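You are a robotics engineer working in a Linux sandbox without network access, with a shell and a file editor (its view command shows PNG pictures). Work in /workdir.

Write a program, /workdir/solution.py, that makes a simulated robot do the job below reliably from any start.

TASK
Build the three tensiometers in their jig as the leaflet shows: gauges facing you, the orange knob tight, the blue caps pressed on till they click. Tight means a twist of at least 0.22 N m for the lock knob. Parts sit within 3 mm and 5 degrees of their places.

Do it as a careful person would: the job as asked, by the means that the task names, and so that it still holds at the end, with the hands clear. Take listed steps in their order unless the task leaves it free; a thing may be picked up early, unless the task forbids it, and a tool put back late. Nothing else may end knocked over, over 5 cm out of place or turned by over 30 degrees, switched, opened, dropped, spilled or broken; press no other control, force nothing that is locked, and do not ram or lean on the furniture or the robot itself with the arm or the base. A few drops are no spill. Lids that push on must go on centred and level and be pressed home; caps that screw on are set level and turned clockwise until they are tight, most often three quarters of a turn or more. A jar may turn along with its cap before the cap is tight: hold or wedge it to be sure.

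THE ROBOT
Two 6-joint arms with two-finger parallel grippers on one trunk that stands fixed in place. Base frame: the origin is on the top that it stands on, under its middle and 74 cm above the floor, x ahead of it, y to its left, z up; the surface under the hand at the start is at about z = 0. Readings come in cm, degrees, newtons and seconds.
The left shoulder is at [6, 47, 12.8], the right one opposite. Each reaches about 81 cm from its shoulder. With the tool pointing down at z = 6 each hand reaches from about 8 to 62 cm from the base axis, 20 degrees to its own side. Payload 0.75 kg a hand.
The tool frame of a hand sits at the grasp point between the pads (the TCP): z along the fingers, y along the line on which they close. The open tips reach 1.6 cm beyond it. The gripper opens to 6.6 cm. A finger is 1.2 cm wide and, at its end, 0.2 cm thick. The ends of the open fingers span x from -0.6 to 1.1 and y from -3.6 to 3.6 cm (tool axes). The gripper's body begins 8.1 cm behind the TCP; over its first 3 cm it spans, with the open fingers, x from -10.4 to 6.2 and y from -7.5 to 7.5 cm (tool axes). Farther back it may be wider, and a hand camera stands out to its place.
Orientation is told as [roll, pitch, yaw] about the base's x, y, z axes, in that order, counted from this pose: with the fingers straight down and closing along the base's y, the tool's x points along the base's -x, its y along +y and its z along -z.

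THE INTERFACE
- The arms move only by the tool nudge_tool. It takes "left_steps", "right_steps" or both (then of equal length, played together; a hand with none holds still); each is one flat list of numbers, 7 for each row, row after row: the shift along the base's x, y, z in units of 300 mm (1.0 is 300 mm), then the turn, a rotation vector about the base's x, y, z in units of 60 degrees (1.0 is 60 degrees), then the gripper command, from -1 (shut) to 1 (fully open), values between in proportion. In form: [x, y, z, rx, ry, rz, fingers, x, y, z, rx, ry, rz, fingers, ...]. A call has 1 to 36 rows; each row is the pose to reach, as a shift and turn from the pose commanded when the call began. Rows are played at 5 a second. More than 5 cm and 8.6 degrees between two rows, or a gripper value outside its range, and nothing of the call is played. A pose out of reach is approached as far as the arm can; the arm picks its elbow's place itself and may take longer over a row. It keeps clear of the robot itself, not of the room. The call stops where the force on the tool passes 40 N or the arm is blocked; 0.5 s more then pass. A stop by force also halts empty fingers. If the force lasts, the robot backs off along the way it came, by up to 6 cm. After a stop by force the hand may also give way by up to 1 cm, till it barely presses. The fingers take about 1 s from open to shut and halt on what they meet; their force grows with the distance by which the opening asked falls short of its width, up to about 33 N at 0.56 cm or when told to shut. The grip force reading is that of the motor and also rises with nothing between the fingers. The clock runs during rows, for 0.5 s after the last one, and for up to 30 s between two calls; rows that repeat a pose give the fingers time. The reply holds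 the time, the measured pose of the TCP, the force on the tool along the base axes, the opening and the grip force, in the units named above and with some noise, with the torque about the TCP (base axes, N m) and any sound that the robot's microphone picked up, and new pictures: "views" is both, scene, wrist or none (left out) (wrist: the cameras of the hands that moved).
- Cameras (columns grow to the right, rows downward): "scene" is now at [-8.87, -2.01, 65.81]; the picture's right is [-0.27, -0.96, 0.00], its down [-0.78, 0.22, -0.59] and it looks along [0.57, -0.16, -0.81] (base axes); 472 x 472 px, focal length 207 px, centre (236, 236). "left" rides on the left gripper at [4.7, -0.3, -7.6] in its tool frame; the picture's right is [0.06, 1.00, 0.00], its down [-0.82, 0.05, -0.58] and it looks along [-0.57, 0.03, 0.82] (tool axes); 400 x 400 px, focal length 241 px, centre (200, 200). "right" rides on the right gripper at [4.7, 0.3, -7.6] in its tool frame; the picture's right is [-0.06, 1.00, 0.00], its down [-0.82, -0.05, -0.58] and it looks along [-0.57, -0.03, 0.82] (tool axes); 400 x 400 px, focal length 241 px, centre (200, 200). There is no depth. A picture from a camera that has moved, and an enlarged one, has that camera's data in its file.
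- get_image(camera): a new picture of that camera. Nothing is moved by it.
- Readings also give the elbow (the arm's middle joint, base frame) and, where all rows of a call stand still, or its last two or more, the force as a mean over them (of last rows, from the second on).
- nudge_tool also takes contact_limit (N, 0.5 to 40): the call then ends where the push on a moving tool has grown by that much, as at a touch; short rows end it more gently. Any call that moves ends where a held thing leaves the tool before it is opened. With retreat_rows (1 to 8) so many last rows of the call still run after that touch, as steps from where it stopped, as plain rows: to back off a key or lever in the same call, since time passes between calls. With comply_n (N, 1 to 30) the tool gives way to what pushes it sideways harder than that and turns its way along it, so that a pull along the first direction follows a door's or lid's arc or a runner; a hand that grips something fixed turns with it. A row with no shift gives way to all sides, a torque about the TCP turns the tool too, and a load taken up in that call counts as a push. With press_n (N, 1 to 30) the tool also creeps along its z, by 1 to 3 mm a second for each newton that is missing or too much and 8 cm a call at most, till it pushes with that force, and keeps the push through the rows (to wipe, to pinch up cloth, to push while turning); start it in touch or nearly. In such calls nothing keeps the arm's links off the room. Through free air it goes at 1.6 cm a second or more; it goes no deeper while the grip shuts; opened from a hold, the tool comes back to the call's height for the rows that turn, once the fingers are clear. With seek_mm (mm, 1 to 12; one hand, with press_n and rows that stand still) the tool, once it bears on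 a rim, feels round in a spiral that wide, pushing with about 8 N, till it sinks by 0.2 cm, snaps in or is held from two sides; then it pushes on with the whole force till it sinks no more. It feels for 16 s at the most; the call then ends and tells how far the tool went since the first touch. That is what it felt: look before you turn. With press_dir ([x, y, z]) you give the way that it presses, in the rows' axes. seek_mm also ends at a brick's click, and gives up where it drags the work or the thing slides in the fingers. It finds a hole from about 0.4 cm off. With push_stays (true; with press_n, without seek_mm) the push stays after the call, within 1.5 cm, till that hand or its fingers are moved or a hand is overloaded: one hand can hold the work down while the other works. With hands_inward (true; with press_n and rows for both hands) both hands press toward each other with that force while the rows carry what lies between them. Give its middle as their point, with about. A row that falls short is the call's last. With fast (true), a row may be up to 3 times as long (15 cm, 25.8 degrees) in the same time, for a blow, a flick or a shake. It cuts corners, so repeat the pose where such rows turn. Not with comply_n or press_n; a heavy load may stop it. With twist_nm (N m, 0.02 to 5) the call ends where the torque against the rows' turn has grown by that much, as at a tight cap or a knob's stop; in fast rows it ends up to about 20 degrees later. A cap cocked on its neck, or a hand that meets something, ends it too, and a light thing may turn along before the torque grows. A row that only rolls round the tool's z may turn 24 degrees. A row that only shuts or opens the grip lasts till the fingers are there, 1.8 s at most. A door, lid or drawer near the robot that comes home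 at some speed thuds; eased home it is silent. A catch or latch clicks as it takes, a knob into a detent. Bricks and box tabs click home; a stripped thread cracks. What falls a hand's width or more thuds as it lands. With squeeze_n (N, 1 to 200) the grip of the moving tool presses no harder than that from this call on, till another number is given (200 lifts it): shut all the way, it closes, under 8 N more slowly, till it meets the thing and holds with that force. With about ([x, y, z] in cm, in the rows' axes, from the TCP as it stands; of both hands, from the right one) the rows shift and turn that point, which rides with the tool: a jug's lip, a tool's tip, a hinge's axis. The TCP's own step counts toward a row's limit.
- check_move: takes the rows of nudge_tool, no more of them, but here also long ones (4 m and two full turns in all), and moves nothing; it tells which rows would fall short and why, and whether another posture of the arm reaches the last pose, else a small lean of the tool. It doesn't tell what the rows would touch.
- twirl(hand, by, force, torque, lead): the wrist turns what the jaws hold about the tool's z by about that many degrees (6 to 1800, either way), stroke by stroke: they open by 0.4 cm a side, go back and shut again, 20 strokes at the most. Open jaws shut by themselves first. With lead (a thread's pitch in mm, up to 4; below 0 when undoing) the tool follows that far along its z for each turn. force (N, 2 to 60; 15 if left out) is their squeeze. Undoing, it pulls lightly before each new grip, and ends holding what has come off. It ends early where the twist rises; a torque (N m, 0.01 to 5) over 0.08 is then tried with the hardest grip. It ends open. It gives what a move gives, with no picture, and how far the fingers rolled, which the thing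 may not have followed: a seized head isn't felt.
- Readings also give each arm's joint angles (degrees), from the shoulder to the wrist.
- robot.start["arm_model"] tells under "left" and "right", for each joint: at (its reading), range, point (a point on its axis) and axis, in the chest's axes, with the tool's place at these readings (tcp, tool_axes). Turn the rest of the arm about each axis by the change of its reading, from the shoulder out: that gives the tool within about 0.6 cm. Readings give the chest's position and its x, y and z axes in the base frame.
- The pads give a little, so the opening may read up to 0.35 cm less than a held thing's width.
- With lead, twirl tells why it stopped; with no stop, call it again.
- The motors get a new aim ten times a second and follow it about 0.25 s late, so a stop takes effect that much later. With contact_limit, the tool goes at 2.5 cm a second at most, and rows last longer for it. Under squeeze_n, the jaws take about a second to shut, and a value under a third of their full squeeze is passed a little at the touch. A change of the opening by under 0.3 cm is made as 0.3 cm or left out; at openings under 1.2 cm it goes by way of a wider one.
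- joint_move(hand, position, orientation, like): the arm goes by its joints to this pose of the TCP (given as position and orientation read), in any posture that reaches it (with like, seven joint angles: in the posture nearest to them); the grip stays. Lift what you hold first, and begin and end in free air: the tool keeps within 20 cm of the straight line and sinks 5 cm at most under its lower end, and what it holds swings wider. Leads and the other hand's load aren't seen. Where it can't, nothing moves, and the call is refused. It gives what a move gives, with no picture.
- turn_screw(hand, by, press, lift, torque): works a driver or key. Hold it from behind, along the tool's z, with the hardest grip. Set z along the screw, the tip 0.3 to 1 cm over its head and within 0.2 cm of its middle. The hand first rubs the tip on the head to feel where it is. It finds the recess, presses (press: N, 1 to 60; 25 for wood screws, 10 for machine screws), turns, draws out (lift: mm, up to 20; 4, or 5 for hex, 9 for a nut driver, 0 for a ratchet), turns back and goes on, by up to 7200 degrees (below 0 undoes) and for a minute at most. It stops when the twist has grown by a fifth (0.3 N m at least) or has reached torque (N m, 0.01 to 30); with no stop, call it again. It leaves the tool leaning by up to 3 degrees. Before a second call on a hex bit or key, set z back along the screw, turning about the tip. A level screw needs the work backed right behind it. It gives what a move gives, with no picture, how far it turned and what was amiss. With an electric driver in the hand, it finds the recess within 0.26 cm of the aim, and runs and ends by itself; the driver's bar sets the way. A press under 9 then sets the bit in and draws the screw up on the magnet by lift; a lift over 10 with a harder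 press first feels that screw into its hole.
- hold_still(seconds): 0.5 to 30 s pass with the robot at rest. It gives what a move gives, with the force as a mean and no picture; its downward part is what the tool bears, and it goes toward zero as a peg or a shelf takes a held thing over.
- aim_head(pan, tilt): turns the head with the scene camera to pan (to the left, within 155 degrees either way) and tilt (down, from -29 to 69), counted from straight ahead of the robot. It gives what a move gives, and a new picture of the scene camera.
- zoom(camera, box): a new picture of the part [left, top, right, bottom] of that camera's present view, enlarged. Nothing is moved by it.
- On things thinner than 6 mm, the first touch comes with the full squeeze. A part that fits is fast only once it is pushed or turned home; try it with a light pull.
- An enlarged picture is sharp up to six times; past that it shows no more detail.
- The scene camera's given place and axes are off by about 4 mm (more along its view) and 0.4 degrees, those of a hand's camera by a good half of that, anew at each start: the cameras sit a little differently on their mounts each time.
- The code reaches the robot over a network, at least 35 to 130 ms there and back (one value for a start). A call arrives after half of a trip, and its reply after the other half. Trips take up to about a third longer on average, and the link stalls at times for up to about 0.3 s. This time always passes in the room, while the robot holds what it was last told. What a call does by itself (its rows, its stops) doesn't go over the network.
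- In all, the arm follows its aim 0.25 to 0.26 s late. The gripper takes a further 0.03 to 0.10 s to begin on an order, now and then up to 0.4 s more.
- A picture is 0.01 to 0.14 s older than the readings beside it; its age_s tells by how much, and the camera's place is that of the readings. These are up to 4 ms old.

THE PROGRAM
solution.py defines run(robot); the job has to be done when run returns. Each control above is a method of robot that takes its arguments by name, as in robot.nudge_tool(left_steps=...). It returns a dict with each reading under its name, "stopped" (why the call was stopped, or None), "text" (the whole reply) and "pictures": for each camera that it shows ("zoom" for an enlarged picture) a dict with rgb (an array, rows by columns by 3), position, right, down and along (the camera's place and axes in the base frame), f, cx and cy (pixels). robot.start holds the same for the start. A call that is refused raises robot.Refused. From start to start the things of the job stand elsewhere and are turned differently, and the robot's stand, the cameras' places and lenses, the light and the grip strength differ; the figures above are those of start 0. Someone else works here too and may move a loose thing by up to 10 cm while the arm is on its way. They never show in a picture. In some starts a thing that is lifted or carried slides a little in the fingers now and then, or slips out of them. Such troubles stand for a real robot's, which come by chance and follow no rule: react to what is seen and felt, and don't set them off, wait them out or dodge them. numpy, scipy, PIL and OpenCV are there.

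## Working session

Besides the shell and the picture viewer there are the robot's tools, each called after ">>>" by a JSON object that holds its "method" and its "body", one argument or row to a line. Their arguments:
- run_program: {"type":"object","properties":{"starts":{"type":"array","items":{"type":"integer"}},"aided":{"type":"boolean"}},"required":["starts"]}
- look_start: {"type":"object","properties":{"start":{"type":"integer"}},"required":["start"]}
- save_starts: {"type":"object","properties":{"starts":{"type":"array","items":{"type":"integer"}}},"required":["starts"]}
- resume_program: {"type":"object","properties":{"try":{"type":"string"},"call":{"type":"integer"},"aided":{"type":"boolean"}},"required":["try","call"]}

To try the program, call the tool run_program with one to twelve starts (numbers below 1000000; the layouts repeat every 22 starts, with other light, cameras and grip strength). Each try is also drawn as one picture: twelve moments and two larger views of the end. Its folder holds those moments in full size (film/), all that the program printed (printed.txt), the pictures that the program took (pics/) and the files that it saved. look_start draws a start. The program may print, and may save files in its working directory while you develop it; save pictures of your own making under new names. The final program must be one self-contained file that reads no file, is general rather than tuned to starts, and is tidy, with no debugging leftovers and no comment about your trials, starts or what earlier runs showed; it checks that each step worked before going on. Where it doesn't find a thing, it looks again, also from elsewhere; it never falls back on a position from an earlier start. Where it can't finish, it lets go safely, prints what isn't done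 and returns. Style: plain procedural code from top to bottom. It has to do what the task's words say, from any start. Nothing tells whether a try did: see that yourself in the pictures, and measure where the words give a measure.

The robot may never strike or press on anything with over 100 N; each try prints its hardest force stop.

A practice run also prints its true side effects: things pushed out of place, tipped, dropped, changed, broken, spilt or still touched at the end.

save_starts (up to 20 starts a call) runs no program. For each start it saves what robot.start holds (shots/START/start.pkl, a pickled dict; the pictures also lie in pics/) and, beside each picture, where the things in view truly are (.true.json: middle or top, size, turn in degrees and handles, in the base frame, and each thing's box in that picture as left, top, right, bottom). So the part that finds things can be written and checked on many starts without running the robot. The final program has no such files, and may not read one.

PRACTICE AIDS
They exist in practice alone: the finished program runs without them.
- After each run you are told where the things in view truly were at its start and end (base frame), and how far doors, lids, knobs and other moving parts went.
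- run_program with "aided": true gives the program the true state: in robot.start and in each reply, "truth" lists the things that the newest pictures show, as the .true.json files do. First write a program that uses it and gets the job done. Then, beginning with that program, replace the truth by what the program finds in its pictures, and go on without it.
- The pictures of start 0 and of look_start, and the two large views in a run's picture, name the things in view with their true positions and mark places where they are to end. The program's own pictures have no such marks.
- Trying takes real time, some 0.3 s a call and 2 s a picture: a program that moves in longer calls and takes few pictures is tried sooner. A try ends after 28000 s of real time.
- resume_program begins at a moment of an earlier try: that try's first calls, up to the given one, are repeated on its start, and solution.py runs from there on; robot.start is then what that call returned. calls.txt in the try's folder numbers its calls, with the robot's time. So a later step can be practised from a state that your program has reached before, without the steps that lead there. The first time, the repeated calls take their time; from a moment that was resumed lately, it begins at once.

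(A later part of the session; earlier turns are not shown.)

>>> {"method": "run_program", "body": {
  "starts": [110,111,112,113,114,115,116,117,118,119,120,121],
  "aided": false
}}

```text
start 110: the program ran to its end; ended at 1464 s after 777 calls; force stops 0; side effects: none; picture: runs/049_start110/film.png
truly, at the start (base frame, cm): porous tip middle [26.5, 24.9, 4.9], turned 153.0 degrees; tensiometer shaft middle [31.2, 15.6, 5.4], turned 153.0 degrees; gauge head middle [40.6, -36.9, 4.4], turned -96.0 degrees; porous tip middle [23.7, 19.4, 4.9], turned 153.0 degrees; tensiometer shaft middle [28.4, 10.0, 6.4], turned 153.0 degrees; gauge head middle [38.3, -43.1, 4.4], turned -119.0 degrees; porous tip middle [20.9, 13.8, 4.9], turned 153.0 degrees; tensiometer shaft middle [34.0, 21.1, 7.4], turned 153.0 degrees; gauge head middle [35.9, -49.9, 4.4], turned -104.0 degrees; steady bar middle [15.5, -15.7, 0.6], turned -93.0 degrees; filler cap middle [20.2, -33.6, 0.9], turned -180.0 degrees; filler cap middle [24.8, -36.2, 0.9], turned -167.0 degrees; filler cap middle [24.2, -44.7, 0.9], turned -178.0 degrees; lock knob middle [22.4, -54.6, 1.1], turned 167.0 degrees; shaft board middle [27.4, 17.5, 1.8], turned -117.0 degrees; gauge board middle [38.1, -43.2, 1.5], turned -110.0 degrees
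truly, at the end (base frame, cm): porous tip middle [30.5, -4.5, 4.9], turned 120.0 degrees; tensiometer shaft middle [30.5, -4.5, 10.4], turned 119.0 degrees; gauge head middle [29.3, -4.5, 15.2], turned -90.0 degrees; porous tip middle [30.5, -12.0, 4.9], turned 167.0 degrees; tensiometer shaft middle [30.5, -12.0, 11.4], turned 149.0 degrees; gauge head middle [29.3, -12.0, 17.2], turned -90.0 degrees; porous tip middle [30.5, -19.5, 4.9], turned 60.0 degrees; tensiometer shaft middle [30.4, -19.5, 12.4], turned 31.0 degrees; gauge head middle [29.3, -19.5, 19.2], turned -90.0 degrees; steady bar middle [30.6, -12.0, 11.1], turned -90.0 degrees; filler cap middle [30.1, -12.0, 19.9], turned 179.0 degrees; filler cap middle [30.2, -4.5, 17.9], turned -122.0 degrees; filler cap middle [30.1, -19.5, 21.9], turned -156.0 degrees; lock knob middle [30.5, -25.5, 12.7], turned 153.0 degrees; gauge board middle [37.9, -43.2, 1.5], turned -110.0 degrees; leaflet middle [58.3, -48.1, 13.3], turned -92.0 degrees
The three tensiometers are built.

start 111: the program ran to its end; ended at 1220 s after 673 calls; force stops 0; side effects: none; picture: runs/049_start111/film.png
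truly, at the start (base frame, cm): porous tip middle [21.8, 26.9, 4.9], turned 179.0 degrees; tensiometer shaft middle [30.1, 20.5, 5.4], turned 179.0 degrees; gauge head middle [40.7, -36.1, 4.4], turned -105.0 degrees; porous tip middle [21.7, 20.7, 4.9], turned 179.0 degrees; tensiometer shaft middle [30.0, 14.3, 6.4], turned 179.0 degrees; gauge head middle [37.5, -41.8, 4.4], turned -128.0 degrees; porous tip middle [21.6, 14.5, 4.9], turned 179.0 degrees; tensiometer shaft middle [30.2, 26.7, 7.4], turned 179.0 degrees; gauge head middle [34.0, -48.2, 4.4], turned -113.0 degrees; steady bar middle [16.3, -13.2, 0.6], turned -77.0 degrees; filler cap middle [16.7, -33.4, 0.9], turned -177.0 degrees; filler cap middle [21.7, -32.2, 0.9], turned -163.0 degrees; filler cap middle [21.1, -42.7, 0.9], turned 176.0 degrees; lock knob middle [18.9, -49.6, 1.1], turned 161.0 degrees; shaft board middle [25.9, 20.6, 1.8], turned -91.0 degrees; gauge board middle [37.3, -41.9, 1.5], turned -119.0 degrees
truly, at the end (base frame, cm): porous tip middle [30.5, -4.5, 4.9], turned 136.0 degrees; tensiometer shaft middle [30.5, -4.5, 10.4], turned 129.0 degrees; gauge head middle [29.3, -4.5, 15.2], turned -89.0 degrees; porous tip middle [30.5, -12.0, 4.9], turned 152.0 degrees; tensiometer shaft middle [30.5, -12.0, 11.4], turned 135.0 degrees; gauge head middle [29.3, -12.0, 17.2], turned -90.0 degrees; porous tip middle [30.5, -19.5, 4.9], turned 53.0 degrees; tensiometer shaft middle [30.5, -19.5, 12.4], turned 41.0 degrees; gauge head middle [29.3, -19.5, 19.2], turned -91.0 degrees; steady bar middle [30.6, -12.0, 11.1], turned -90.0 degrees; filler cap middle [30.1, -19.6, 21.9], turned 126.0 degrees; filler cap middle [30.1, -4.5, 17.9], turned 162.0 degrees; filler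 cap middle [30.1, -12.0, 20.0], turned 170.0 degrees; lock knob middle [30.5, -25.5, 12.7], turned -134.0 degrees; gauge board middle [37.1, -41.9, 1.5], turned -119.0 degrees; shaft board middle [25.8, 20.7, 1.8], turned -91.0 degrees
The three tensiometers are built.

start 112: the program ran to its end; ended at 1165 s after 638 calls; force stops 0; side effects: none; picture: runs/049_start112/film.png
truly, at the start (base frame, cm): porous tip middle [20.3, 25.6, 4.9], turned -177.0 degrees; tensiometer shaft middle [29.0, 19.8, 5.4], turned -177.0 degrees; gauge head middle [40.5, -38.6, 4.4], turned -83.0 degrees; porous tip middle [20.6, 19.4, 4.9], turned -177.0 degrees; tensiometer shaft middle [29.3, 13.6, 6.4], turned -177.0 degrees; gauge head middle [39.6, -45.2, 4.4], turned -106.0 degrees; porous tip middle [20.9, 13.2, 4.9], turned -177.0 degrees; tensiometer shaft middle [28.7, 26.0, 7.4], turned -177.0 degrees; gauge head middle [38.7, -52.4, 4.4], turned -91.0 degrees; steady bar middle [21.0, -10.5, 0.6], turned -96.0 degrees; filler cap middle [22.4, -32.2, 0.9], turned 163.0 degrees; filler cap middle [31.0, -36.2, 0.9], turned 160.0 degrees; filler cap middle [19.8, -40.5, 0.9], turned 162.0 degrees; lock knob middle [24.0, -49.9, 1.1], turned 153.0 degrees; shaft board middle [24.8, 19.6, 1.8], turned -87.0 degrees; gauge board middle [39.4, -45.3, 1.5], turned -97.0 degrees
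truly, at the end (base frame, cm): porous tip middle [30.5, -4.5, 4.9], turned 166.0 degrees; tensiometer shaft middle [30.5, -4.5, 10.4], turned 123.0 degrees; gauge head middle [29.3, -4.5, 15.2], turned -89.0 degrees; porous tip middle [30.5, -12.0, 4.9], turned -90.0 degrees; tensiometer shaft middle [30.5, -12.0, 11.4], turned -136.0 degrees; gauge head middle [29.3, -12.0, 17.2], turned -91.0 degrees; porous tip middle [30.5, -19.5, 4.9], turned 42.0 degrees; tensiometer shaft middle [30.5, -19.5, 12.4], turned 62.0 degrees; gauge head middle [29.3, -19.4, 19.2], turned -91.0 degrees; steady bar middle [30.6, -12.0, 11.1], turned -90.0 degrees; filler cap middle [30.1, -19.4, 21.9], turned 178.0 degrees; filler cap middle [30.1, -12.0, 20.0], turned 110.0 degrees; filler cap middle [30.1, -4.5, 17.9], turned -32.0 degrees; lock knob middle [30.5, -25.5, 12.7], turned -163.0 degrees; gauge board middle [39.2, -45.3, 1.5], turned -97.0 degrees; leaflet middle [57.1, -47.0, 13.3], turned -90.0 degrees
The three tensiometers are built.

start 113: the program ran to its end; ended at 1218 s after 682 calls; force stops 0; side effects: none; picture: runs/049_start113/film.png
truly, at the start (base frame, cm): porous tip middle [14.6, 24.0, 4.9], turned -171.0 degrees; tensiometer shaft middle [23.9, 19.2, 5.4], turned -171.0 degrees; gauge head middle [41.0, -35.3, 4.4], turned -95.0 degrees; porous tip middle [15.6, 17.9, 4.9], turned -171.0 degrees; tensiometer shaft middle [24.8, 13.0, 6.4], turned -171.0 degrees; gauge head middle [38.9, -41.5, 4.4], turned -118.0 degrees; porous tip middle [16.5, 11.8, 4.9], turned -171.0 degrees; tensiometer shaft middle [22.9, 25.3, 7.4], turned -171.0 degrees; gauge head middle [36.6, -48.4, 4.4], turned -103.0 degrees; steady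 bar middle [16.4, -15.6, 0.6], turned -89.0 degrees; filler cap middle [27.3, -33.3, 0.9], turned -150.0 degrees; filler cap middle [19.0, -35.2, 0.9], turned 175.0 degrees; filler cap middle [25.4, -40.5, 0.9], turned 170.0 degrees; lock knob middle [25.8, -49.4, 1.1], turned -168.0 degrees; shaft board middle [19.7, 18.5, 1.8], turned -81.0 degrees; gauge board middle [38.6, -41.6, 1.5], turned -109.0 degrees
truly, at the end (base frame, cm): porous tip middle [30.5, -4.5, 4.9], turned -180.0 degrees; tensiometer shaft middle [30.5, -4.5, 10.4], turned -60.0 degrees; gauge head middle [29.3, -4.6, 15.2], turned -89.0 degrees; porous tip middle [30.5, -12.0, 4.9], turned -76.0 degrees; tensiometer shaft middle [30.4, -12.0, 11.4], turned 169.0 degrees; gauge head middle [29.3, -12.0, 17.2], turned -90.0 degrees; porous tip middle [30.5, -19.5, 4.9], turned 44.0 degrees; tensiometer shaft middle [30.5, -19.5, 12.4], turned -61.0 degrees; gauge head middle [29.3, -19.5, 19.2], turned -90.0 degrees; steady bar middle [30.6, -12.0, 11.1], turned -90.0 degrees; filler cap middle [30.2, -4.6, 17.9], turned 150.0 degrees; filler cap middle [30.1, -12.0, 19.9], turned 143.0 degrees; filler cap middle [30.2, -19.5, 21.9], turned 162.0 degrees; lock knob middle [30.5, -25.5, 12.7], turned -122.0 degrees; gauge board middle [38.2, -41.9, 1.5], turned -108.0 degrees; leaflet middle [61.8, -43.9, 13.3], turned -90.0 degrees
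The three tensiometers are built.

start 114: the program ran to its end; ended at 1089 s after 628 calls; force stops 0; side effects: none; picture: runs/049_start114/film.png
truly, at the start (base frame, cm): porous tip middle [28.1, 11.1, 4.9], turned 158.0 degrees; tensiometer shaft middle [33.6, 2.2, 5.4], turned 158.0 degrees; gauge head middle [37.5, -53.2, 4.4], turned -65.0 degrees; porous tip middle [25.8, 5.3, 4.9], turned 158.0 degrees; tensiometer shaft middle [31.3, -3.6, 6.4], turned 158.0 degrees; gauge head middle [38.7, -59.7, 4.4], turned -88.0 degrees; porous tip middle [23.5, -0.4, 4.9], turned 158.0 degrees; tensiometer shaft middle [35.9, 7.9, 7.4], turned 158.0 degrees; gauge head middle [40.1, -66.8, 4.4], turned -73.0 degrees; steady bar middle [24.9, -24.6, 0.6], turned -88.0 degrees; filler cap middle [27.5, -47.8, 0.9], turned 164.0 degrees; filler cap middle [21.7, -51.4, 0.9], turned 143.0 degrees; filler cap middle [26.8, -52.4, 0.9], turned -179.0 degrees; lock knob middle [18.9, -63.3, 1.1], turned -141.0 degrees; leaflet middle [56.6, -54.2, 13.3], turned -93.0 degrees; gauge board middle [38.6, -59.9, 1.5], turned -79.0 degrees
truly, at the end (base frame, cm): porous tip middle [35.5, -19.5, 4.9], turned 164.0 degrees; tensiometer shaft middle [35.5, -19.5, 10.4], turned 136.0 degrees; gauge head middle [34.3, -19.5, 15.2], turned -89.0 degrees; porous tip middle [35.5, -27.0, 4.9], turned 121.0 degrees; tensiometer shaft middle [35.5, -26.9, 11.4], turned 91.0 degrees; gauge head middle [34.3, -26.9, 17.2], turned -89.0 degrees; porous tip middle [35.5, -34.5, 4.9], turned 74.0 degrees; tensiometer shaft middle [35.5, -34.5, 12.4], turned 90.0 degrees; gauge head middle [34.3, -34.5, 19.2], turned -90.0 degrees; steady bar middle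 [35.6, -27.0, 11.1], turned -90.0 degrees; filler cap middle [35.1, -34.5, 22.0], turned 159.0 degrees; filler cap middle [35.1, -19.5, 18.0], turned 155.0 degrees; filler cap middle [35.1, -26.9, 20.0], turned -171.0 degrees; lock knob middle [35.5, -40.5, 12.7], turned -32.0 degrees; gauge board middle [38.4, -59.9, 1.5], turned -79.0 degrees; leaflet middle [56.6, -54.2, 13.3], turned -93.0 degrees
The three tensiometers are built.

start 115: the program ran to its end; ended at 1276 s after 751 calls; force stops 0; side effects: none; picture: runs/049_start115/film.png
truly, at the start (base frame, cm): porous tip middle [21.5, 24.7, 4.9], turned -171.0 degrees; tensiometer shaft middle [30.8, 19.9, 5.4], turned -171.0 degrees; gauge head middle [35.3, -36.0, 4.4], turned -53.0 degrees; porous tip middle [22.5, 18.6, 4.9], turned -171.0 degrees; tensiometer shaft middle [31.8, 13.8, 6.4], turned -171.0 degrees; gauge head middle [37.9, -42.1, 4.4], turned -76.0 degrees; porous tip middle [23.5, 12.4, 4.9], turned -171.0 degrees; tensiometer shaft middle [29.8, 26.0, 7.4], turned -171.0 degrees; gauge head middle [40.7, -48.7, 4.4], turned -61.0 degrees; steady bar middle [16.7, -11.6, 0.6], turned -104.0 degrees; filler cap middle [26.4, -37.5, 0.9], turned 169.0 degrees; filler cap middle [11.0, -35.2, 0.9], turned -164.0 degrees; filler cap middle [17.3, -34.9, 0.9], turned -168.0 degrees; lock knob middle [22.4, -51.8, 1.1], turned -174.0 degrees; shaft board middle [26.6, 19.2, 1.8], turned -81.0 degrees; gauge board middle [37.7, -42.3, 1.5], turned -67.0 degrees
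truly, at the end (base frame, cm): porous tip middle [30.5, -4.5, 4.9], turned 179.0 degrees; tensiometer shaft middle [30.5, -4.5, 10.4], turned 104.0 degrees; gauge head middle [29.3, -4.5, 15.2], turned -90.0 degrees; porous tip middle [30.5, -12.0, 4.9], turned 15.0 degrees; tensiometer shaft middle [30.5, -12.0, 11.4], turned -136.0 degrees; gauge head middle [29.3, -12.0, 17.2], turned -91.0 degrees; porous tip middle [30.5, -19.5, 4.9], turned 58.0 degrees; tensiometer shaft middle [30.5, -19.5, 12.4], turned -109.0 degrees; gauge head middle [29.3, -19.6, 19.2], turned -89.0 degrees; steady bar middle [30.6, -11.9, 11.1], turned -90.0 degrees; filler cap middle [30.1, -12.1, 20.0], turned 174.0 degrees; filler cap middle [30.1, -19.6, 21.9], turned -19.0 degrees; filler cap middle [30.2, -4.4, 17.9], turned -45.0 degrees; lock knob middle [30.5, -25.5, 12.7], turned -140.0 degrees; gauge board middle [37.6, -42.4, 1.5], turned -67.0 degrees; leaflet middle [58.9, -41.2, 13.3], turned -88.0 degrees
The three tensiometers are built.

start 116: the program ran to its end; ended at 1225 s after 685 calls; force stops 0; side effects: none; picture: runs/049_start116/film.png
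truly, at the start (base frame, cm): porous tip middle [33.9, 31.3, 4.9], turned 174.0 degrees; tensiometer shaft middle [41.6, 24.2, 5.4], turned 174.0 degrees; gauge head middle [37.4, -26.7, 4.4], turned -62.0 degrees; porous tip middle [33.2, 25.1, 4.9], turned 174.0 degrees; tensiometer shaft middle [40.9, 18.1, 6.4], turned 174.0 degrees; gauge head middle [38.9, -33.1, 4.4], turned -85.0 degrees; porous tip middle [32.6, 19.0, 4.9], turned 174.0 degrees; tensiometer shaft middle [42.2, 30.4, 7.4], turned 174.0 degrees; gauge head middle [40.6, -40.1, 4.4], turned -70.0 degrees; steady bar middle [17.4, -1.6, 0.6], turned -94.0 degrees; filler cap middle [14.2, -22.4, 0.9], turned 172.0 degrees; filler cap middle [9.5, -19.5, 0.9], turned -168.0 degrees; filler cap middle [16.0, -30.0, 0.9], turned 145.0 degrees; lock knob middle [19.2, -39.1, 1.1], turned 167.0 degrees; shaft board middle [37.4, 24.7, 1.8], turned -96.0 degrees; gauge board middle [38.7, -33.3, 1.5], turned -76.0 degrees
truly, at the end (base frame, cm): porous tip middle [30.5, 5.5, 4.9], turned 138.0 degrees; tensiometer shaft middle [30.5, 5.5, 10.4], turned 113.0 degrees; gauge head middle [29.3, 5.5, 15.2], turned -90.0 degrees; porous tip middle [30.5, -2.0, 4.9], turned 148.0 degrees; tensiometer shaft middle [30.5, -2.0, 11.4], turned -134.0 degrees; gauge head middle [29.3, -2.0, 17.2], turned -90.0 degrees; porous tip middle [30.5, -9.5, 4.9], turned -166.0 degrees; tensiometer shaft middle [30.5, -9.5, 12.4], turned 148.0 degrees; gauge head middle [29.3, -9.5, 19.2], turned -90.0 degrees; steady bar middle [30.6, -1.9, 11.1], turned -90.0 degrees; filler cap middle [30.1, -2.0, 20.0], turned 94.0 degrees; filler cap middle [30.1, -9.5, 21.9], turned 99.0 degrees; filler cap middle [30.1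, 5.5, 18.0], turned 49.0 degrees; lock knob middle [30.5, -15.5, 12.7], turned 170.0 degrees; gauge board middle [38.7, -33.3, 1.5], turned -76.0 degrees; leaflet middle [59.8, -39.2, 13.3], turned -86.0 degrees
The three tensiometers are built.

start 117: the program ran to its end; ended at 1118 s after 620 calls; force stops 0; side effects: none; picture: runs/049_start117/film.png
truly, at the start (base frame, cm): porous tip middle [13.6, 6.2, 4.9], turned -163.0 degrees; tensiometer shaft middle [23.5, 2.7, 5.4], turned -163.0 degrees; gauge head middle [37.8, -52.9, 4.4], turned -42.0 degrees; porous tip middle [15.4, 0.2, 4.9], turned -163.0 degrees; tensiometer shaft middle [25.3, -3.2, 6.4], turned -163.0 degrees; gauge head middle [41.5, -58.4, 4.4], turned -65.0 degrees; porous tip middle [17.2, -5.7, 4.9], turned -163.0 degrees; tensiometer shaft middle [21.7, 8.6, 7.4], turned -163.0 degrees; gauge head middle [45.5, -64.4, 4.4], turned -50.0 degrees; steady bar middle [23.3, -27.5, 0.6], turned -93.0 degrees; filler cap middle [16.6, -36.8, 0.9], turned -155.0 degrees; filler cap middle [23.1, -50.5, 0.9], turned 149.0 degrees; filler cap middle [28.2, -48.7, 0.9], turned 168.0 degrees; lock knob middle [18.0, -58.8, 1.1], turned -179.0 degrees; gauge board middle [41.4, -58.7, 1.5], turned -56.0 degrees; leaflet middle [63.5, -63.7, 13.3], turned -87.0 degrees
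truly, at the end (base frame, cm): porous tip middle [35.5, -19.5, 4.9], turned 91.0 degrees; tensiometer shaft middle [35.4, -19.5, 10.4], turned 138.0 degrees; gauge head middle [34.3, -19.5, 15.2], turned -89.0 degrees; porous tip middle [35.5, -27.0, 4.9], turned 104.0 degrees; tensiometer shaft middle [35.4, -27.0, 11.4], turned 180.0 degrees; gauge head middle [34.3, -27.0, 17.2], turned -90.0 degrees; porous tip middle [35.5, -34.5, 4.9], turned 90.0 degrees; tensiometer shaft middle [35.4, -34.5, 12.4], turned 139.0 degrees; gauge head middle [34.3, -34.5, 19.2], turned -90.0 degrees; steady bar middle [35.6, -27.1, 11.1], turned -90.0 degrees; filler cap middle [35.1, -34.5, 21.9], turned -131.0 degrees; filler cap middle [35.1, -19.5, 18.0], turned 174.0 degrees; filler cap middle [35.1, -27.0, 20.0], turned 174.0 degrees; lock knob middle [35.5, -40.5, 12.7], turned -81.0 degrees; gauge board middle [41.2, -58.5, 1.5], turned -56.0 degrees; leaflet middle [63.5, -63.7, 13.3], turned -87.0 degrees
The three tensiometers are built.

start 118: the program ran to its end; ended at 1084 s after 613 calls; force stops 0; side effects: none; picture: runs/049_start118/film.png
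truly, at the start (base frame, cm): porous tip middle [15.9, 6.2, 4.9], turned -157.0 degrees; tensiometer shaft middle [26.1, 3.9, 5.4], turned -157.0 degrees; gauge head middle [36.2, -47.9, 4.4], turned -78.0 degrees; porous tip middle [18.4, 0.5, 4.9], turned -157.0 degrees; tensiometer shaft middle [28.5, -1.8, 6.4], turned -157.0 degrees; gauge head middle [36.0, -54.5, 4.4], turned -101.0 degrees; porous tip middle [20.8, -5.2, 4.9], turned -157.0 degrees; tensiometer shaft middle [23.6, 9.6, 7.4], turned -157.0 degrees; gauge head middle [35.8, -61.8, 4.4], turned -86.0 degrees; steady bar middle [23.0, -27.6, 0.6], turned -90.0 degrees; filler cap middle [21.8, -47.2, 0.9], turned 162.0 degrees; filler cap middle [26.9, -46.6, 0.9], turned 171.0 degrees; filler cap middle [28.6, -52.0, 0.9], turned -174.0 degrees; lock knob middle [17.4, -53.1, 1.1], turned -167.0 degrees; gauge board middle [35.8, -54.7, 1.5], turned -92.0 degrees
truly, at the end (base frame, cm): porous tip middle [35.5, -19.5, 4.9], turned -136.0 degrees; tensiometer shaft middle [35.5, -19.5, 10.4], turned 135.0 degrees; gauge head middle [34.3, -19.5, 15.2], turned -90.0 degrees; porous tip middle [35.5, -27.0, 4.9], turned 120.0 degrees; tensiometer shaft middle [35.5, -27.0, 11.4], turned 135.0 degrees; gauge head middle [34.3, -27.0, 17.2], turned -90.0 degrees; porous tip middle [35.5, -34.5, 4.9], turned 117.0 degrees; tensiometer shaft middle [35.5, -34.5, 12.4], turned 135.0 degrees; gauge head middle [34.3, -34.5, 19.2], turned -90.0 degrees; steady bar middle [35.6, -27.0, 11.1], turned -90.0 degrees; filler cap middle [35.1, -19.4, 18.0], turned -166.0 degrees; filler cap middle [35.1, -34.5, 22.0], turned 170.0 degrees; filler cap middle [35.1, -27.0, 20.0], turned -162.0 degrees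; lock knob middle [35.5, -40.5, 12.7], turned 166.0 degrees; gauge board middle [35.8, -54.7, 1.5], turned -92.0 degrees; leaflet middle [60.0, -51.3, 13.3], turned -96.0 degrees
The three tensiometers are built.

start 119: the program ran to its end; ended at 1209 s after 671 calls; force stops 0; side effects: none; picture: runs/049_start119/film.png
truly, at the start (base frame, cm): porous tip middle [25.8, 17.9, 4.9], turned 176.0 degrees; tensiometer shaft middle [33.8, 11.1, 5.4], turned 176.0 degrees; gauge head middle [35.5, -47.1, 4.4], turned -83.0 degrees; porous tip middle [25.4, 11.7, 4.9], turned 176.0 degrees; tensiometer shaft middle [33.4, 4.9, 6.4], turned 176.0 degrees; gauge head middle [34.7, -53.6, 4.4], turned -106.0 degrees; porous tip middle [25.0, 5.5, 4.9], turned 176.0 degrees; tensiometer shaft middle [34.2, 17.3, 7.4], turned 176.0 degrees; gauge head middle [33.9, -60.9, 4.4], turned -91.0 degrees; steady bar middle [19.7, -22.7, 0.6], turned -89.0 degrees; filler cap middle [8.3, -35.1, 0.9], turned -151.0 degrees; filler cap middle [12.8, -36.5, 0.9], turned 171.0 degrees; filler cap middle [18.2, -57.1, 0.9], turned 176.0 degrees; lock knob middle [18.8, -63.8, 1.1], turned -177.0 degrees; gauge board middle [34.5, -53.8, 1.5], turned -97.0 degrees; leaflet middle [61.2, -56.0, 13.3], turned -86.0 degrees
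truly, at the end (base frame, cm): gauge head middle [29.3, -14.5, 15.2], turned -91.0 degrees; porous tip middle [30.5, -22.0, 4.9], turned 120.0 degrees; tensiometer shaft middle [30.5, -22.0, 11.4], turned 166.0 degrees; gauge head middle [29.3, -22.0, 17.2], turned -89.0 degrees; porous tip middle [30.5, -29.5, 4.9], turned 105.0 degrees; tensiometer shaft middle [30.4, -29.5, 12.4], turned -105.0 degrees; gauge head middle [29.3, -29.5, 19.2], turned -90.0 degrees; steady bar middle [30.6, -22.0, 11.1], turned -90.0 degrees; filler cap middle [8.3, -35.1, 0.9], turned -151.0 degrees; filler cap middle [30.2, -22.0, 19.9], turned 124.0 degrees; filler cap middle [30.2, -14.5, 17.9], turned -134.0 degrees; lock knob middle [30.5, -35.5, 12.7], turned -89.0 degrees; gauge board middle [34.2, -53.7, 1.5], turned -97.0 degrees; leaflet middle [61.2, -56.0, 13.3], turned -86.0 degrees
Not done: cap 2

start 120: the program ran to its end; ended at 1138 s after 636 calls; force stops 0; side effects: none; picture: runs/049_start120/film.png
truly, at the start (base frame, cm): porous tip middle [30.1, 30.5, 4.9], turned 153.0 degrees; tensiometer shaft middle [34.7, 21.2, 5.4], turned 153.0 degrees; gauge head middle [28.9, -30.0, 4.4], turned -53.0 degrees; porous tip middle [27.2, 25.0, 4.9], turned 153.0 degrees; tensiometer shaft middle [31.9, 15.6, 6.4], turned 153.0 degrees; gauge head middle [31.4, -36.1, 4.4], turned -76.0 degrees; porous tip middle [24.4, 19.5, 4.9], turned 153.0 degrees; tensiometer shaft middle [37.5, 26.7, 7.4], turned 153.0 degrees; gauge head middle [34.2, -42.8, 4.4], turned -61.0 degrees; steady bar middle [12.6, -6.0, 0.6], turned -85.0 degrees; filler cap middle [19.5, -25.0, 0.9], turned 174.0 degrees; filler cap middle [15.1, -25.1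, 0.9], turned 168.0 degrees; filler cap middle [19.8, -31.6, 0.9], turned -176.0 degrees; lock knob middle [7.7, -33.1, 1.1], turned -171.0 degrees; shaft board middle [31.0, 23.1, 1.8], turned -117.0 degrees; gauge board middle [31.3, -36.3, 1.5], turned -67.0 degrees
truly, at the end (base frame, cm): porous tip middle [25.5, 0.5, 4.9], turned 103.0 degrees; tensiometer shaft middle [25.5, 0.5, 10.4], turned 107.0 degrees; gauge head middle [24.3, 0.5, 15.2], turned -90.0 degrees; porous tip middle [25.5, -7.0, 4.9], turned 93.0 degrees; tensiometer shaft middle [25.5, -7.0, 11.4], turned 104.0 degrees; gauge head middle [24.3, -6.9, 17.2], turned -90.0 degrees; porous tip middle [25.5, -14.5, 4.9], turned -164.0 degrees; tensiometer shaft middle [25.5, -14.5, 12.4], turned 73.0 degrees; gauge head middle [24.3, -14.6, 19.2], turned -89.0 degrees; steady bar middle [25.6, -6.9, 11.1], turned -90.0 degrees; filler cap middle [25.1, -6.9, 19.9], turned -144.0 degrees; filler cap middle [25.1, -14.5, 21.9], turned 85.0 degrees; filler cap middle [25.2, 0.5, 17.9], turned 150.0 degrees; lock knob middle [25.5, -20.5, 12.7], turned -16.0 degrees; gauge board middle [31.0, -36.3, 1.5], turned -67.0 degrees; leaflet middle [54.7, -43.9, 13.3], turned -90.0 degrees
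The three tensiometers are built.

start 121: the program ran to its end; ended at 1205 s after 708 calls; force stops 0; side effects: none; picture: runs/049_start121/film.png
truly, at the start (base frame, cm): porous tip middle [25.4, 25.3, 4.9], turned -160.0 degrees; tensiometer shaft middle [35.4, 22.3, 5.4], turned -160.0 degrees; gauge head middle [35.8, -33.3, 4.4], turned -75.0 degrees; porous tip middle [27.5, 19.5, 4.9], turned -160.0 degrees; tensiometer shaft middle [37.6, 16.5, 6.4], turned -160.0 degrees; gauge head middle [35.9, -39.9, 4.4], turned -98.0 degrees; porous tip middle [29.7, 13.6, 4.9], turned -160.0 degrees; tensiometer shaft middle [33.3, 28.2, 7.4], turned -160.0 degrees; gauge head middle [36.0, -47.1, 4.4], turned -83.0 degrees; steady bar middle [17.6, -8.1, 0.6], turned -81.0 degrees; filler cap middle [15.7, -32.0, 0.9], turned 163.0 degrees; filler cap middle [28.2, -39.9, 0.9], turned -175.0 degrees; filler cap middle [23.3, -32.2, 0.9], turned 165.0 degrees; lock knob middle [22.2, -53.4, 1.1], turned -176.0 degrees; shaft board middle [31.5, 20.9, 1.8], turned -70.0 degrees; gauge board middle [35.7, -40.0, 1.5], turned -89.0 degrees
truly, at the end (base frame, cm): porous tip middle [30.5, -4.5, 4.9], turned -179.0 degrees; tensiometer shaft middle [30.5, -4.5, 10.4], turned 120.0 degrees; gauge head middle [29.3, -4.5, 15.2], turned -90.0 degrees; porous tip middle [30.5, -12.0, 4.9], turned 75.0 degrees; tensiometer shaft middle [30.5, -12.0, 11.4], turned 151.0 degrees; gauge head middle [29.3, -11.9, 17.2], turned -90.0 degrees; porous tip middle [30.5, -19.5, 4.9], turned 59.0 degrees; tensiometer shaft middle [30.5, -19.5, 12.4], turned -75.0 degrees; gauge head middle [29.3, -19.5, 19.2], turned -90.0 degrees; steady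 bar middle [30.6, -12.0, 11.1], turned -90.0 degrees; filler cap middle [30.1, -11.9, 19.9], turned 124.0 degrees; filler cap middle [30.2, -19.5, 21.9], turned -179.0 degrees; filler cap middle [30.2, -4.5, 17.9], turned -148.0 degrees; lock knob middle [30.5, -25.5, 12.7], turned -122.0 degrees; gauge board middle [35.5, -40.1, 1.5], turned -89.0 degrees; leaflet middle [56.4, -42.7, 13.3], turned -98.0 degrees
The three tensiometers are built.
```

View /workdir/runs/049_start119/film.png

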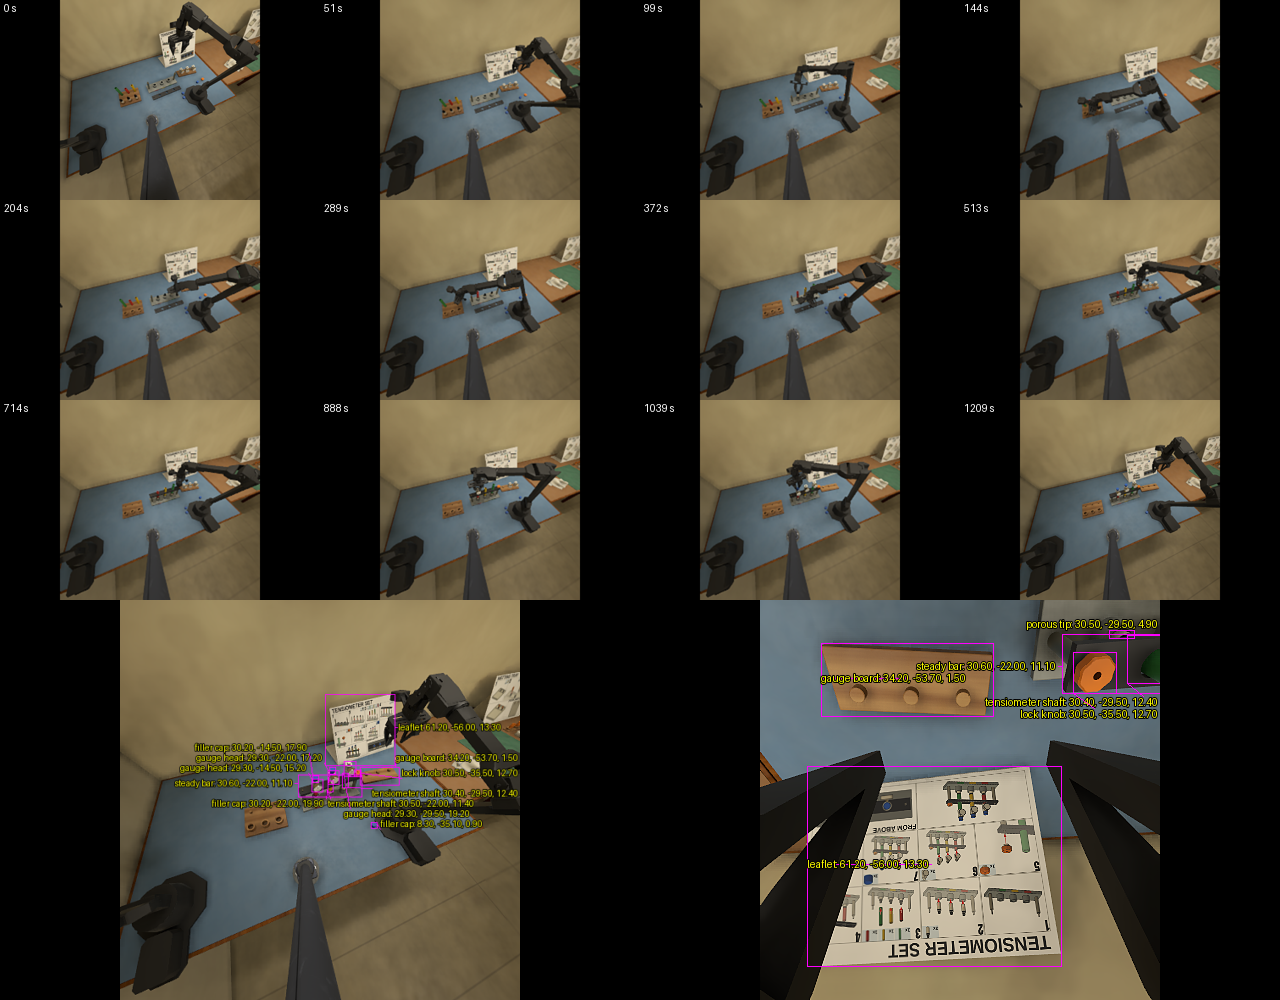

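```bash
cd /workdir; ls runs/049_start119; tail -75 runs/049_start119/calls.txt | cut -c1-150; ls runs/049_start119/pics | tail -40 | grep png | tr '\n' ' '
```

```text
calls.txt
film
film.png
pics
printed.txt
solution.py
597 1073.0 s nudge_tool
598 1074.4 s nudge_tool
599 1075.7 s nudge_tool
600 1077.1 s nudge_tool
601 1078.4 s nudge_tool
602 1080.2 s nudge_tool
603 1081.6 s nudge_tool
604 1082.9 s nudge_tool
605 1084.3 s nudge_tool
606 1085.7 s nudge_tool
607 1087.0 s nudge_tool
608 1088.2 s nudge_tool
609 1090.2 s nudge_tool
610 1091.8 s nudge_tool
611 1091.8 s zoom
612 1092.0 s zoom
613 1099.6 s nudge_tool
614 1099.7 s zoom
615 1099.7 s zoom
616 1099.8 s zoom
617 1104.4 s zoom
618 1104.4 s zoom
619 1104.5 s zoom
620 1106.3 s nudge_tool
621 1110.8 s nudge_tool
622 1110.8 s zoom
623 1121.9 s nudge_tool
624 1121.9 s zoom
625 1122.0 s zoom
626 1122.0 s zoom
627 1126.5 s zoom
628 1126.6 s zoom
629 1126.6 s zoom
630 1131.2 s zoom
631 1131.2 s zoom
632 1131.2 s zoom
633 1132.5 s nudge_tool
634 1137.0 s nudge_tool
635 1137.0 s zoom
636 1147.4 s nudge_tool
637 1147.4 s zoom
638 1147.5 s zoom
639 1147.5 s zoom
640 1151.7 s zoom
641 1151.7 s zoom
642 1151.8 s zoom
643 1159.6 s zoom
644 1159.7 s zoom
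645 1159.7 s zoom
646 1163.6 s zoom
647 1163.7 s zoom
648 1163.7 s zoom
649 1164.9 s nudge_tool
650 1169.4 s nudge_tool
651 1169.4 s zoom
652 1179.7 s nudge_tool
653 1179.8 s zoom
654 1179.8 s zoom
655 1179.9 s zoom
656 1184.1 s zoom
657 1184.1 s zoom
658 1184.2 s zoom
659 1188.4 s zoom
660 1188.4 s zoom
661 1188.5 s zoom
662 1189.7 s nudge_tool
663 1194.2 s nudge_tool
664 1194.2 s zoom
665 1204.8 s nudge_tool
666 1204.9 s zoom
667 1204.9 s zoom
668 1205.0 s zoom
669 1209.2 s zoom
670 1209.3 s zoom
671 1209.3 s zoom
700_zoom.png 701_zoom.png 702_zoom.png 705_zoom.png 707_zoom.png 708_zoom.png 709_zoom.png 710_zoom.png 711_zoom.png 712_zoom.png 713_zoom.png 714_zoom.png 715_zoom.png 718_zoom.png 720_zoom.png 721_zoom.png 722_zoom.png 723_zoom.png 724_zoom.png 725_zoom.png 
```

```bash
cd /workdir && sed -n 1,175p src/h_job.py
```

```text
# ---------------------------------------------------------------- looking

FIXTURES = ('jig', 'shaft board', 'gauge board')


def parts():
    return [name for name in FIXTURES + tuple(SEATS) if is_known(name)]


def extent(name, margin=0.0):
    """Points that enclose a thing, with a margin."""
    points = skin(world[name]['shape'], 3)
    return apply(pose(name), block(points.min(0) - margin, points.max(0) + margin)['corners'])


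def around(point, size):
    return block(np.subtract(point, size), np.add(point, size))['corners']


def notice_slide(view, hand, name):
    """Moves a held part in the model if the view shows that it has slid down in the fingers."""
    options = [(0, pose(name))]
    for slide in (0, 0.6, 1.2, 1.8):
        T = shift(z=-slide) @ pose(name)
        axes = adjoint(inv(T) @ pose(hand) @ shift(*PAD))
        found = match(view, name, T, axes @ np.diag([0.25, 0.08, 0.25, DEG, 5 * DEG, DEG]) ** 2 @ axes.T)
        if found and agrees(found, 0.3):
            options.append((found['fit'] * min(1, found['colour'] + 0.3) - 0.05 * (slide > 0), moved(T, found['step'])))
    _, T = max(options, key=lambda option: option[0])
    if norm(difference(T, pose(name))[:3]) > 0.45:
        world[name]['local'] = inv(pose(hand)) @ T
        loosen_in_hand(hand, name, 0.25, 4)


def look(camera, names, points=None, least=LEAST_FIT):
    """Takes a picture and tracks these things in it."""
    view = snap(camera, box_round(camera, points))
    if camera in HANDS and load_of(camera):
        notice_slide(view, camera, load_of(camera))
    return {name: track(view, name, least=least) for name in names}


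def survey():
    """Parks the arms and takes enlarged pictures of the whole mat from the head."""
    for hand in HANDS:
        park(hand)
    return [snap('scene', box) for box in link['boxes']]


def nearest_hand(point):
    return min(HANDS, key=lambda hand: norm(point - arms[hand]['shoulder']))


def take_vantage(hand, target, distance, heading_deg):
    """Brings a hand's camera to look at a point, about this far off and about from this side.
    The elbow stays over the table, for a wall may stand at its left end."""
    set_fingers(hand, 6.6)
    things, points = obstacles(hand), hand_points(6.6)
    toward = target - arms[hand]['shoulder']
    options = []
    for turn, lean, farther in np.mgrid[-90:91:15, 0:46:15, 0:13:4].reshape(3, -1).T:
        R = pointing(np.arctan2(toward[1], toward[0]) + (heading_deg + turn) * DEG, lean * DEG)
        T = shift(*target - apply(R @ arms[hand]['mount'], np.array([0, -0.3, 0.95]) * (distance + farther))) @ R
        if chain(hand, joints_to_read(hand, T))[2][1, 3] < arms['left']['shoulder'][1] + 4:
            options.append((strain(hand, T) + abs(turn) / 30 + abs(lean - 15) / 40 + farther / 4, T))
    for cost, T in sorted(options, key=lambda option: option[0])[:60]:
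        sight = np.linspace((T @ arms[hand]['mount'])[:3, 3], target, 12)[:8]
        if cost < 20 and clearance(apply(T, points), things + guards()) > 2.9 and clearance(sight, things) > 1:
            return travel(hand, T)
    return False


def search_by_hand(name):
    """Pictures of the table from the hands' cameras, one after the other, beginning where a thing was last seen."""
    last = world[name].get('last seen', np.zeros(3))
    for target in sorted(np.mgrid[16:45:26, -60:31:22, 0:1].reshape(3, -1).T, key=lambda spot: norm(spot - last)):
        hand = nearest_hand(target)
        park(other(hand))
        if take_vantage(hand, target, 28, 0):
            yield snap(hand)


def close_view(name, heading_deg=0):
    """A picture of a part from the nearer hand; None if that can't get there."""
    spot = extent(name).mean(0)
    hand = nearest_hand(spot)
    park(other(hand))
    if take_vantage(hand, spot, 30 if name == 'bar' else 19, heading_deg):
        return snap(hand, box_round(hand, extent(name, 11 if name == 'knob' else 3)))


def find_again(name, views):
    """Finds a thing that has gone from its place. A part may have tumbled, and is looked at from near."""
    if name not in SEATS:
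        return find(name, views)
    ways = kind_of(name)['rests'] + kind_of(name)['falls']
    rests = [resting(name, way, level) for way in ways for level in (0, BOARD_TOP, POST_TOP + BAR_THICKNESS)]
    eye, middle = pose(views[0]['camera'])[:3, 3], skin(coloured(name, 0), 0.7).mean(0)
    found = search_for(name, views, rests, 10)
    for heading in (0, 60, -60):
        if not found:
            break
        T = best_of(found)[0]
        put(name, None, T, TUMBLED)
        view, spot = close_view(name, heading), apply(T, middle)
        poses = [T] + [guess for rest in rests for guess in turned_about(name, rest, eye, spot)]
        nearer = [one for one in sightings(view, name, poses, 10) if one[0] > LEAST_SCORE] if view else forget(name)
        if nearer and adopt(name, *best_of(nearer)):
            return True
        found = [(score - LEAST_SCORE * (norm(apply(T, middle) - spot) < 3), T, view) for score, T, view in found]
        found = [one for one in found if one[0] > 0]
    return False


def turns_up_at(name, places, views):
    """Whether a part shows in one of these places, each a parent and a pose in it."""
    for parent, local in places:
        put(name, parent, local, spread(0.15, 0.4, 4, 10 * (not is_round(name))))
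        if track(max(views, key=lambda view: len(visible_edges(view, name, pose(name))[0])), name, least=0.6):
            view = close_view(name)
            if not view or track(view, name, least=0.6):
                return True
    forget(name)
    return False


def recover(name, views, changes):
    """Looks for a lost thing on its way into its seat, wherever the table has changed, and where it last stood."""
    if name in SEATS and 'last seen' in world[name] and norm((world[name]['last seen'] - seat_of(name)[:3, 3])[:2]) < 3:
        heights = np.linspace(0, kind_of(name)['entry'], 2 + int(kind_of(name)['entry']))
        turns_up_at(name, [('jig', inv(pose('jig')) @ seat_of(name) @ shift(z=height)) for height in heights], views)
    if is_known(name) or find_again(name, changes):
        return True
    return 'home' in world[name] and turns_up_at(name, [world[name]['home']], views)


def locate(name):
    """Looks over the table again, and finds anew a part and whatever loose thing is no longer where it was."""
    views = survey()
    things = [thing for thing in FIXTURES[1:] + tuple(SEATS) if thing == name or world[thing]['parent'] is None]
    for thing in filter(is_known, things):
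        seen = [track(view, thing) for view in views]
        if False in seen and True not in seen:
            lose(thing)
    changes = [with_changes(view, first) for view, first in zip(views, link['first survey'])]
    for thing in things:
        if not is_known(thing):
            recover(thing, views, changes)
    return is_known(name) or find_again(name, views) or any(find_again(name, [view]) for view in search_by_hand(name))


def get_bearings():
    """Finds every thing and learns how the arms and the cameras truly sit. False if there is no jig to be seen."""
    picture = note(link['robot'].aim_head(pan=-20, tilt=57))['pictures']['scene']
    put('scene camera', None, camera_reading(picture), spread(0.3, 0.55, 0.4, 0.4))
    link['boxes'] = [box_round('scene', block((3, y - 21, 0), (47, y + 21, 8))['corners']) for y in (17, -17, -50)]
    views = link['first survey'] = survey()
    whole = snap('scene')
    learn_mat(whole)
    list_things()
    for name in FIXTURES + ('bar', 'knob', 'cap 0', 'cap 1', 'cap 2'):
        find(name, views)
    for view in views:
        for name in parts():
            track(view, name)
    mark_leaflet(whole)
    for hand in HANDS:
        for opening in (6.6, 2.0):
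            set_fingers(hand, opening)
            view = snap(hand)
            track(view, hand)
        learn_mat(view)
    for name in FIXTURES:
```

```bash
cd /workdir && cat src/e_find.py | sed -n 1,330p
```

```text
# ---------------------------------------------------------------- finding things

UPRIGHT = np.eye(4)
ON_PEG = spread(0.04, 0.01, 0.6, 0)
TUMBLED = spread(0.3, 0.3, 6, 6)
LOST = shift(z=-200)
LEAST_SCORE = 0.85   # below this, a part that is seen from near is taken for a chance likeness


def is_known(name):
    return pose(name)[2, 3] > -50


def learn_mat(view):
    """Notes the mat's colour as this camera shows it."""
    points = np.mgrid[8:46:1.5, -66:40:1.5, 0:1].reshape(3, -1).T
    points = points[in_sight(view, points)]
    pixels = project(view, apply(inv(pose(view['camera'])), points))
    belief['mat'][view['camera']] = np.median(sample(colour_features(view), pixels), 0)


def rays_through(view, rows, columns):
    return np.c_[(np.c_[columns, rows] - view['centre']) / view['f'], np.ones(len(rows))] @ pose(view['camera'])[:3, :3].T


def with_changes(view, first):
    """A copy of a view that notes where it differs, by more than a shadow, from an earlier one."""
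    change = cv2.GaussianBlur(colour_features(view) - colour_features(first), (0, 0), 1.5)
    return dict(view, changed=(change[..., 0] > 0.25) | (norm(change[..., 1:]) > 0.2))


def unexplained(view, colour):
    """A copy of a view in which a colour counts only where no known thing accounts for it.
    In a view of changes it counts only where they are, and what stands still accounts for none."""
    mask = colour_mask(view, colour) & view.get('changed', True)
    eye = pose(view['camera'])[:3, 3]
    far = eye + 200 * rays_through(view, rows, columns)
    for name in (*SEATS, *HANDS) if 'changed' in view else world:
        if world[name]['shape'] and is_known(name):
            covered = hides(world[name]['shape'], apply(inv(pose(name)), eye), apply(inv(pose(name)), far), 0.3)
            mask[rows[covered], columns[covered]] = False
    mask = cv2.morphologyEx(mask.astype(np.uint8), cv2.MORPH_OPEN, np.ones((3, 3)))
    return dict(view, maps={(colour, 0.0): mask, (colour, 0.5): cv2.dilate(mask, np.ones((3, 3)))})


def patches(view, mask, height):
    """The middles and areas of the patches of a mask, taken to lie at this height over the table."""
    count, labels = cv2.connectedComponents(cv2.dilate(mask, np.ones((3, 3))))
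    eye, rays = pose(view['camera'])[:3, 3], rays_through(view, rows, columns)
    depths = (eye[2] - height) / (-rays[:, 2]).clip(0.05)
    points, areas = eye + rays * depths[:, None], (depths / view['f']) ** 2 / (-rays[:, 2]).clip(0.05)
    near = (np.abs(points[:, 0] - 25) < 33) & (np.abs(points[:, 1] + 12) < 66)
    members = [near & (labels[rows, columns] == label) for label in range(1, count)]
    return [(np.average(points[member], 0, areas[member]), areas[member].sum()) for member in members if member.any()]


def is_round(name):
    return all('radius' in solid and np.allclose(solid['base'], np.eye(4)) for solid in world[name]['shape'])


def resting(name, rest, level):
    """A thing's pose when it lies in this way at this level."""
    return shift(z=level - apply(rest, skin(world[name]['shape'], 0.7))[:, 2].min()) @ rest


def turned_about(name, rest, eye, spot):
    """A thing that lies in this way, turned every way round, with its coloured part in line with an eye and a spot."""
    yaws = range(-60, 91, 30) if name in ('jig', 'bar') else range(0, 360, 30)
    if is_round(name) and abs(rest[2, 2]) > 0.99:
        yaws = [0]
    middle = apply(rest, skin(coloured(name, 0), 0.7).mean(0))
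    spot = eye + (spot - eye) * (middle[2] - eye[2]) / (spot[2] - eye[2])
    return [frame(Z * yaw * DEG, spot) @ shift(*-middle) @ rest for yaw in yaws]


def guesses(view, name, rests):
    """Poses in which a thing might lie under the patches of its colour."""
    body = skin(coloured(name, 0), 0.7)
    mask, sizes = colour_mask(view, coloured(name, 0)[0]['colour']), np.sort(np.ptp(body, axis=0))
    return [T for rest in rests for spot, area in patches(view, mask, apply(rest, body.mean(0))[2])
            if 0.2 * sizes[0] * sizes[1] + 0.1 * sizes[1] * sizes[2] < area < 3 * sizes[1] * sizes[2]
            for T in turned_about(name, rest, pose(view['camera'])[:3, 3], spot)]


def fit_from(view, name, T, tilt_deg):
    """Fits a thing to a view from a pose nearby. Gives a score, the pose and how well it fits."""
    whole = skin(world[name]['shape'], 1.0)
    doubt = spread(0.4 + 0.06 * np.ptp(whole, axis=0).max(), 0.1 + tilt_deg / 18, tilt_deg, 12)
    world[name].update(parent=None, local=T)
    axes = adjoint(inv(T) @ shift(*apply(T, whole.mean(0))))
    fitted = match(view, name, T, axes @ np.diag(doubt ** 2) @ axes.T)
    if not fitted or not agrees(fitted, LEAST_FIT):
        return 0, T, None
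    T = world[name]['local'] = moved(T, fitted['step'])
    length = fitted['count'] * norm(T[:3, 3] - pose(view['camera'])[:3, 3]) / view['f']
    return fitted['fit'] ** 2 * fitted['colour'] * group_fit(view, name) * np.sqrt(length), T, fitted


def sightings(view, name, poses, tilt_deg):
    """Fits a thing to a view from each of these poses, and on from the best where it may lie askew.
    Gives the poses that hold and are borne by something, with a score."""
    whole, things = skin(world[name]['shape'], 1.0), obstacles(HANDS[0], riders(name) + ['leaflet', *HANDS])
    fits = [fit_from(view, name, T, tilt_deg) for T in poses if clearance(apply(T, whole), things) < 1]
    for _ in range(3 * (tilt_deg > 1)):
        fits.sort(key=lambda one: -one[0])
        poses = [T for _, T, _ in fits[:12]] + [T @ turn for _, T, _ in fits[:1] for turn in ALL_ROUND[::2]]
        fits += [fit_from(view, name, T, tilt_deg) for T in poses]
    world[name]['local'] = LOST
    eye, found = pose(view['camera'])[:3, 3], []
    for score, T, fitted in fits:
        if fitted and agrees(fitted, 0.55 if view['camera'] == 'scene camera' or name in SEATS else 0.35):
            sunk = max(0, -apply(T, whole)[:, 2].min())
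            T = shift(*(eye - T[:3, 3]) * sunk / (eye[2] - T[2, 3])) @ T
            if abs(clearance(apply(T, whole), things)) < 0.8:
                found.append((score / (1 + (sunk / 1.5) ** 4), T, view))
    return found


def best_of(found):
    return max(found, key=lambda sighting: sighting[0])[1:]


def flat(T):
    return frame(Z * yaw_of(T), T[:3, 3] * (1, 1, 0))


def adopt(name, T, view):
    """Enters a thing in the model where a view shows it; one that is about upright on the table stands flat."""
    if tilt_of(T) < 25 * DEG and T[2, 3] < 0.5:
        put(name, None, flat(T), np.zeros(6))
    else:
        put(name, None, T, TUMBLED)
    loosen_on_table(name, 4, 15)
    return track(view, name, np.diag(spread(0.2, 0.2, 1, 1) ** 2)) or forget(name)


def search_for(name, views, rests, tilt_deg):
    views = [unexplained(view, coloured(name, 0)[0]['colour']) for view in views]
    return [found for view in views for found in sightings(view, name, guesses(view, name, rests), tilt_deg)]


def find(name, views):
    """Searches the views for a thing that stands flat on the table, and enters it in the model."""
    found = search_for(name, views, [UPRIGHT], 0.6)
    if not found:
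        return False
    T, view = best_of(found)
    return adopt(name, flat(T), view)


def forget(name):
    put(name, None, LOST, np.zeros(6))


def lose(name):
    """Takes in that a thing is no longer where it was thought to be."""
    node = world[name]
    node['last seen'] = pose(name)[:3, 3]
    if node['parent'] not in HANDS:
        node['home'] = node['parent'], node['local']
    forget(name)


def group_fit(view, name):
    """The share of the edges of a thing and its riders that the picture bears out."""
    pixels, normals, _ = edge_geometry(view, pose(name), *visible_edges(view, name, pose(name), group=True))
    return np.mean(nearest_edges(view, pixels, normals, 2)[1]) if len(pixels) else 0


def loosen_on_table(name, across, turn_deg):
    """Takes in that a thing may have slid and turned on the table."""
    loosen(name, spread(across, 0.01, 0.05, turn_deg), shift(*pose(name)[:3, 3]))


def list_things():
    """Enters all things in the model, as yet unfound; the parts ride on their boards."""
    shapes = {'jig': JIG, 'shaft board': SHAFT_BOARD, 'gauge board': GAUGE_BOARD, 'bar': BAR, 'knob': KNOB}
    for name, shape in shapes.items():
        put(name, None, LOST, np.zeros(6), shape)
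    for index, colour in enumerate(('green', 'red', 'yellow')):
        put(f'tip {index}', 'shaft board', shift(-4.2, 6.2 * (1 - index), BOARD_TOP), spread(0.08, 0.03, 2, 0), TIP)
        put(f'{colour} shaft', 'shaft board', shift(4.2, 6.2 * (1 - index), BOARD_TOP), ON_PEG, shaft_shape(colour))
        put(f'head {index}', 'gauge board', shift(1.2, 7 * (1 - index), BOARD_TOP), ON_PEG + spread(0, 0, 0, 12), HEAD)
        put(f'cap {index}', None, LOST, np.zeros(6), CAP)


def mark_leaflet(view):
    """Enters the leaflet's stand as an obstacle that leans back from where its white foot begins."""
    points = np.mgrid[36:75:0.5, -90:50:1.0, 0:1].reshape(3, -1).T
    points = points[in_sight(view, points)]
    white = cv2.morphologyEx(colour_mask(view, 'paper').astype(np.uint8), cv2.MORPH_OPEN, np.ones((5, 5)))
    points = points[sample(white, project(view, apply(inv(pose(view['camera'])), points))) > 0]
    if len(points) > 100:
        foot = np.percentile(points[:, 0], 0.5)
        left = np.percentile(points[points[:, 0] < foot + 6, 1], 99) + 2
        corners = [(x, y, z) for y in (0, -48) for x, z in ((0, 0), (20, 0), (9, 28), (14, 28))]
        put('leaflet', None, shift(foot, left), np.zeros(6), [hull(corners)])
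```

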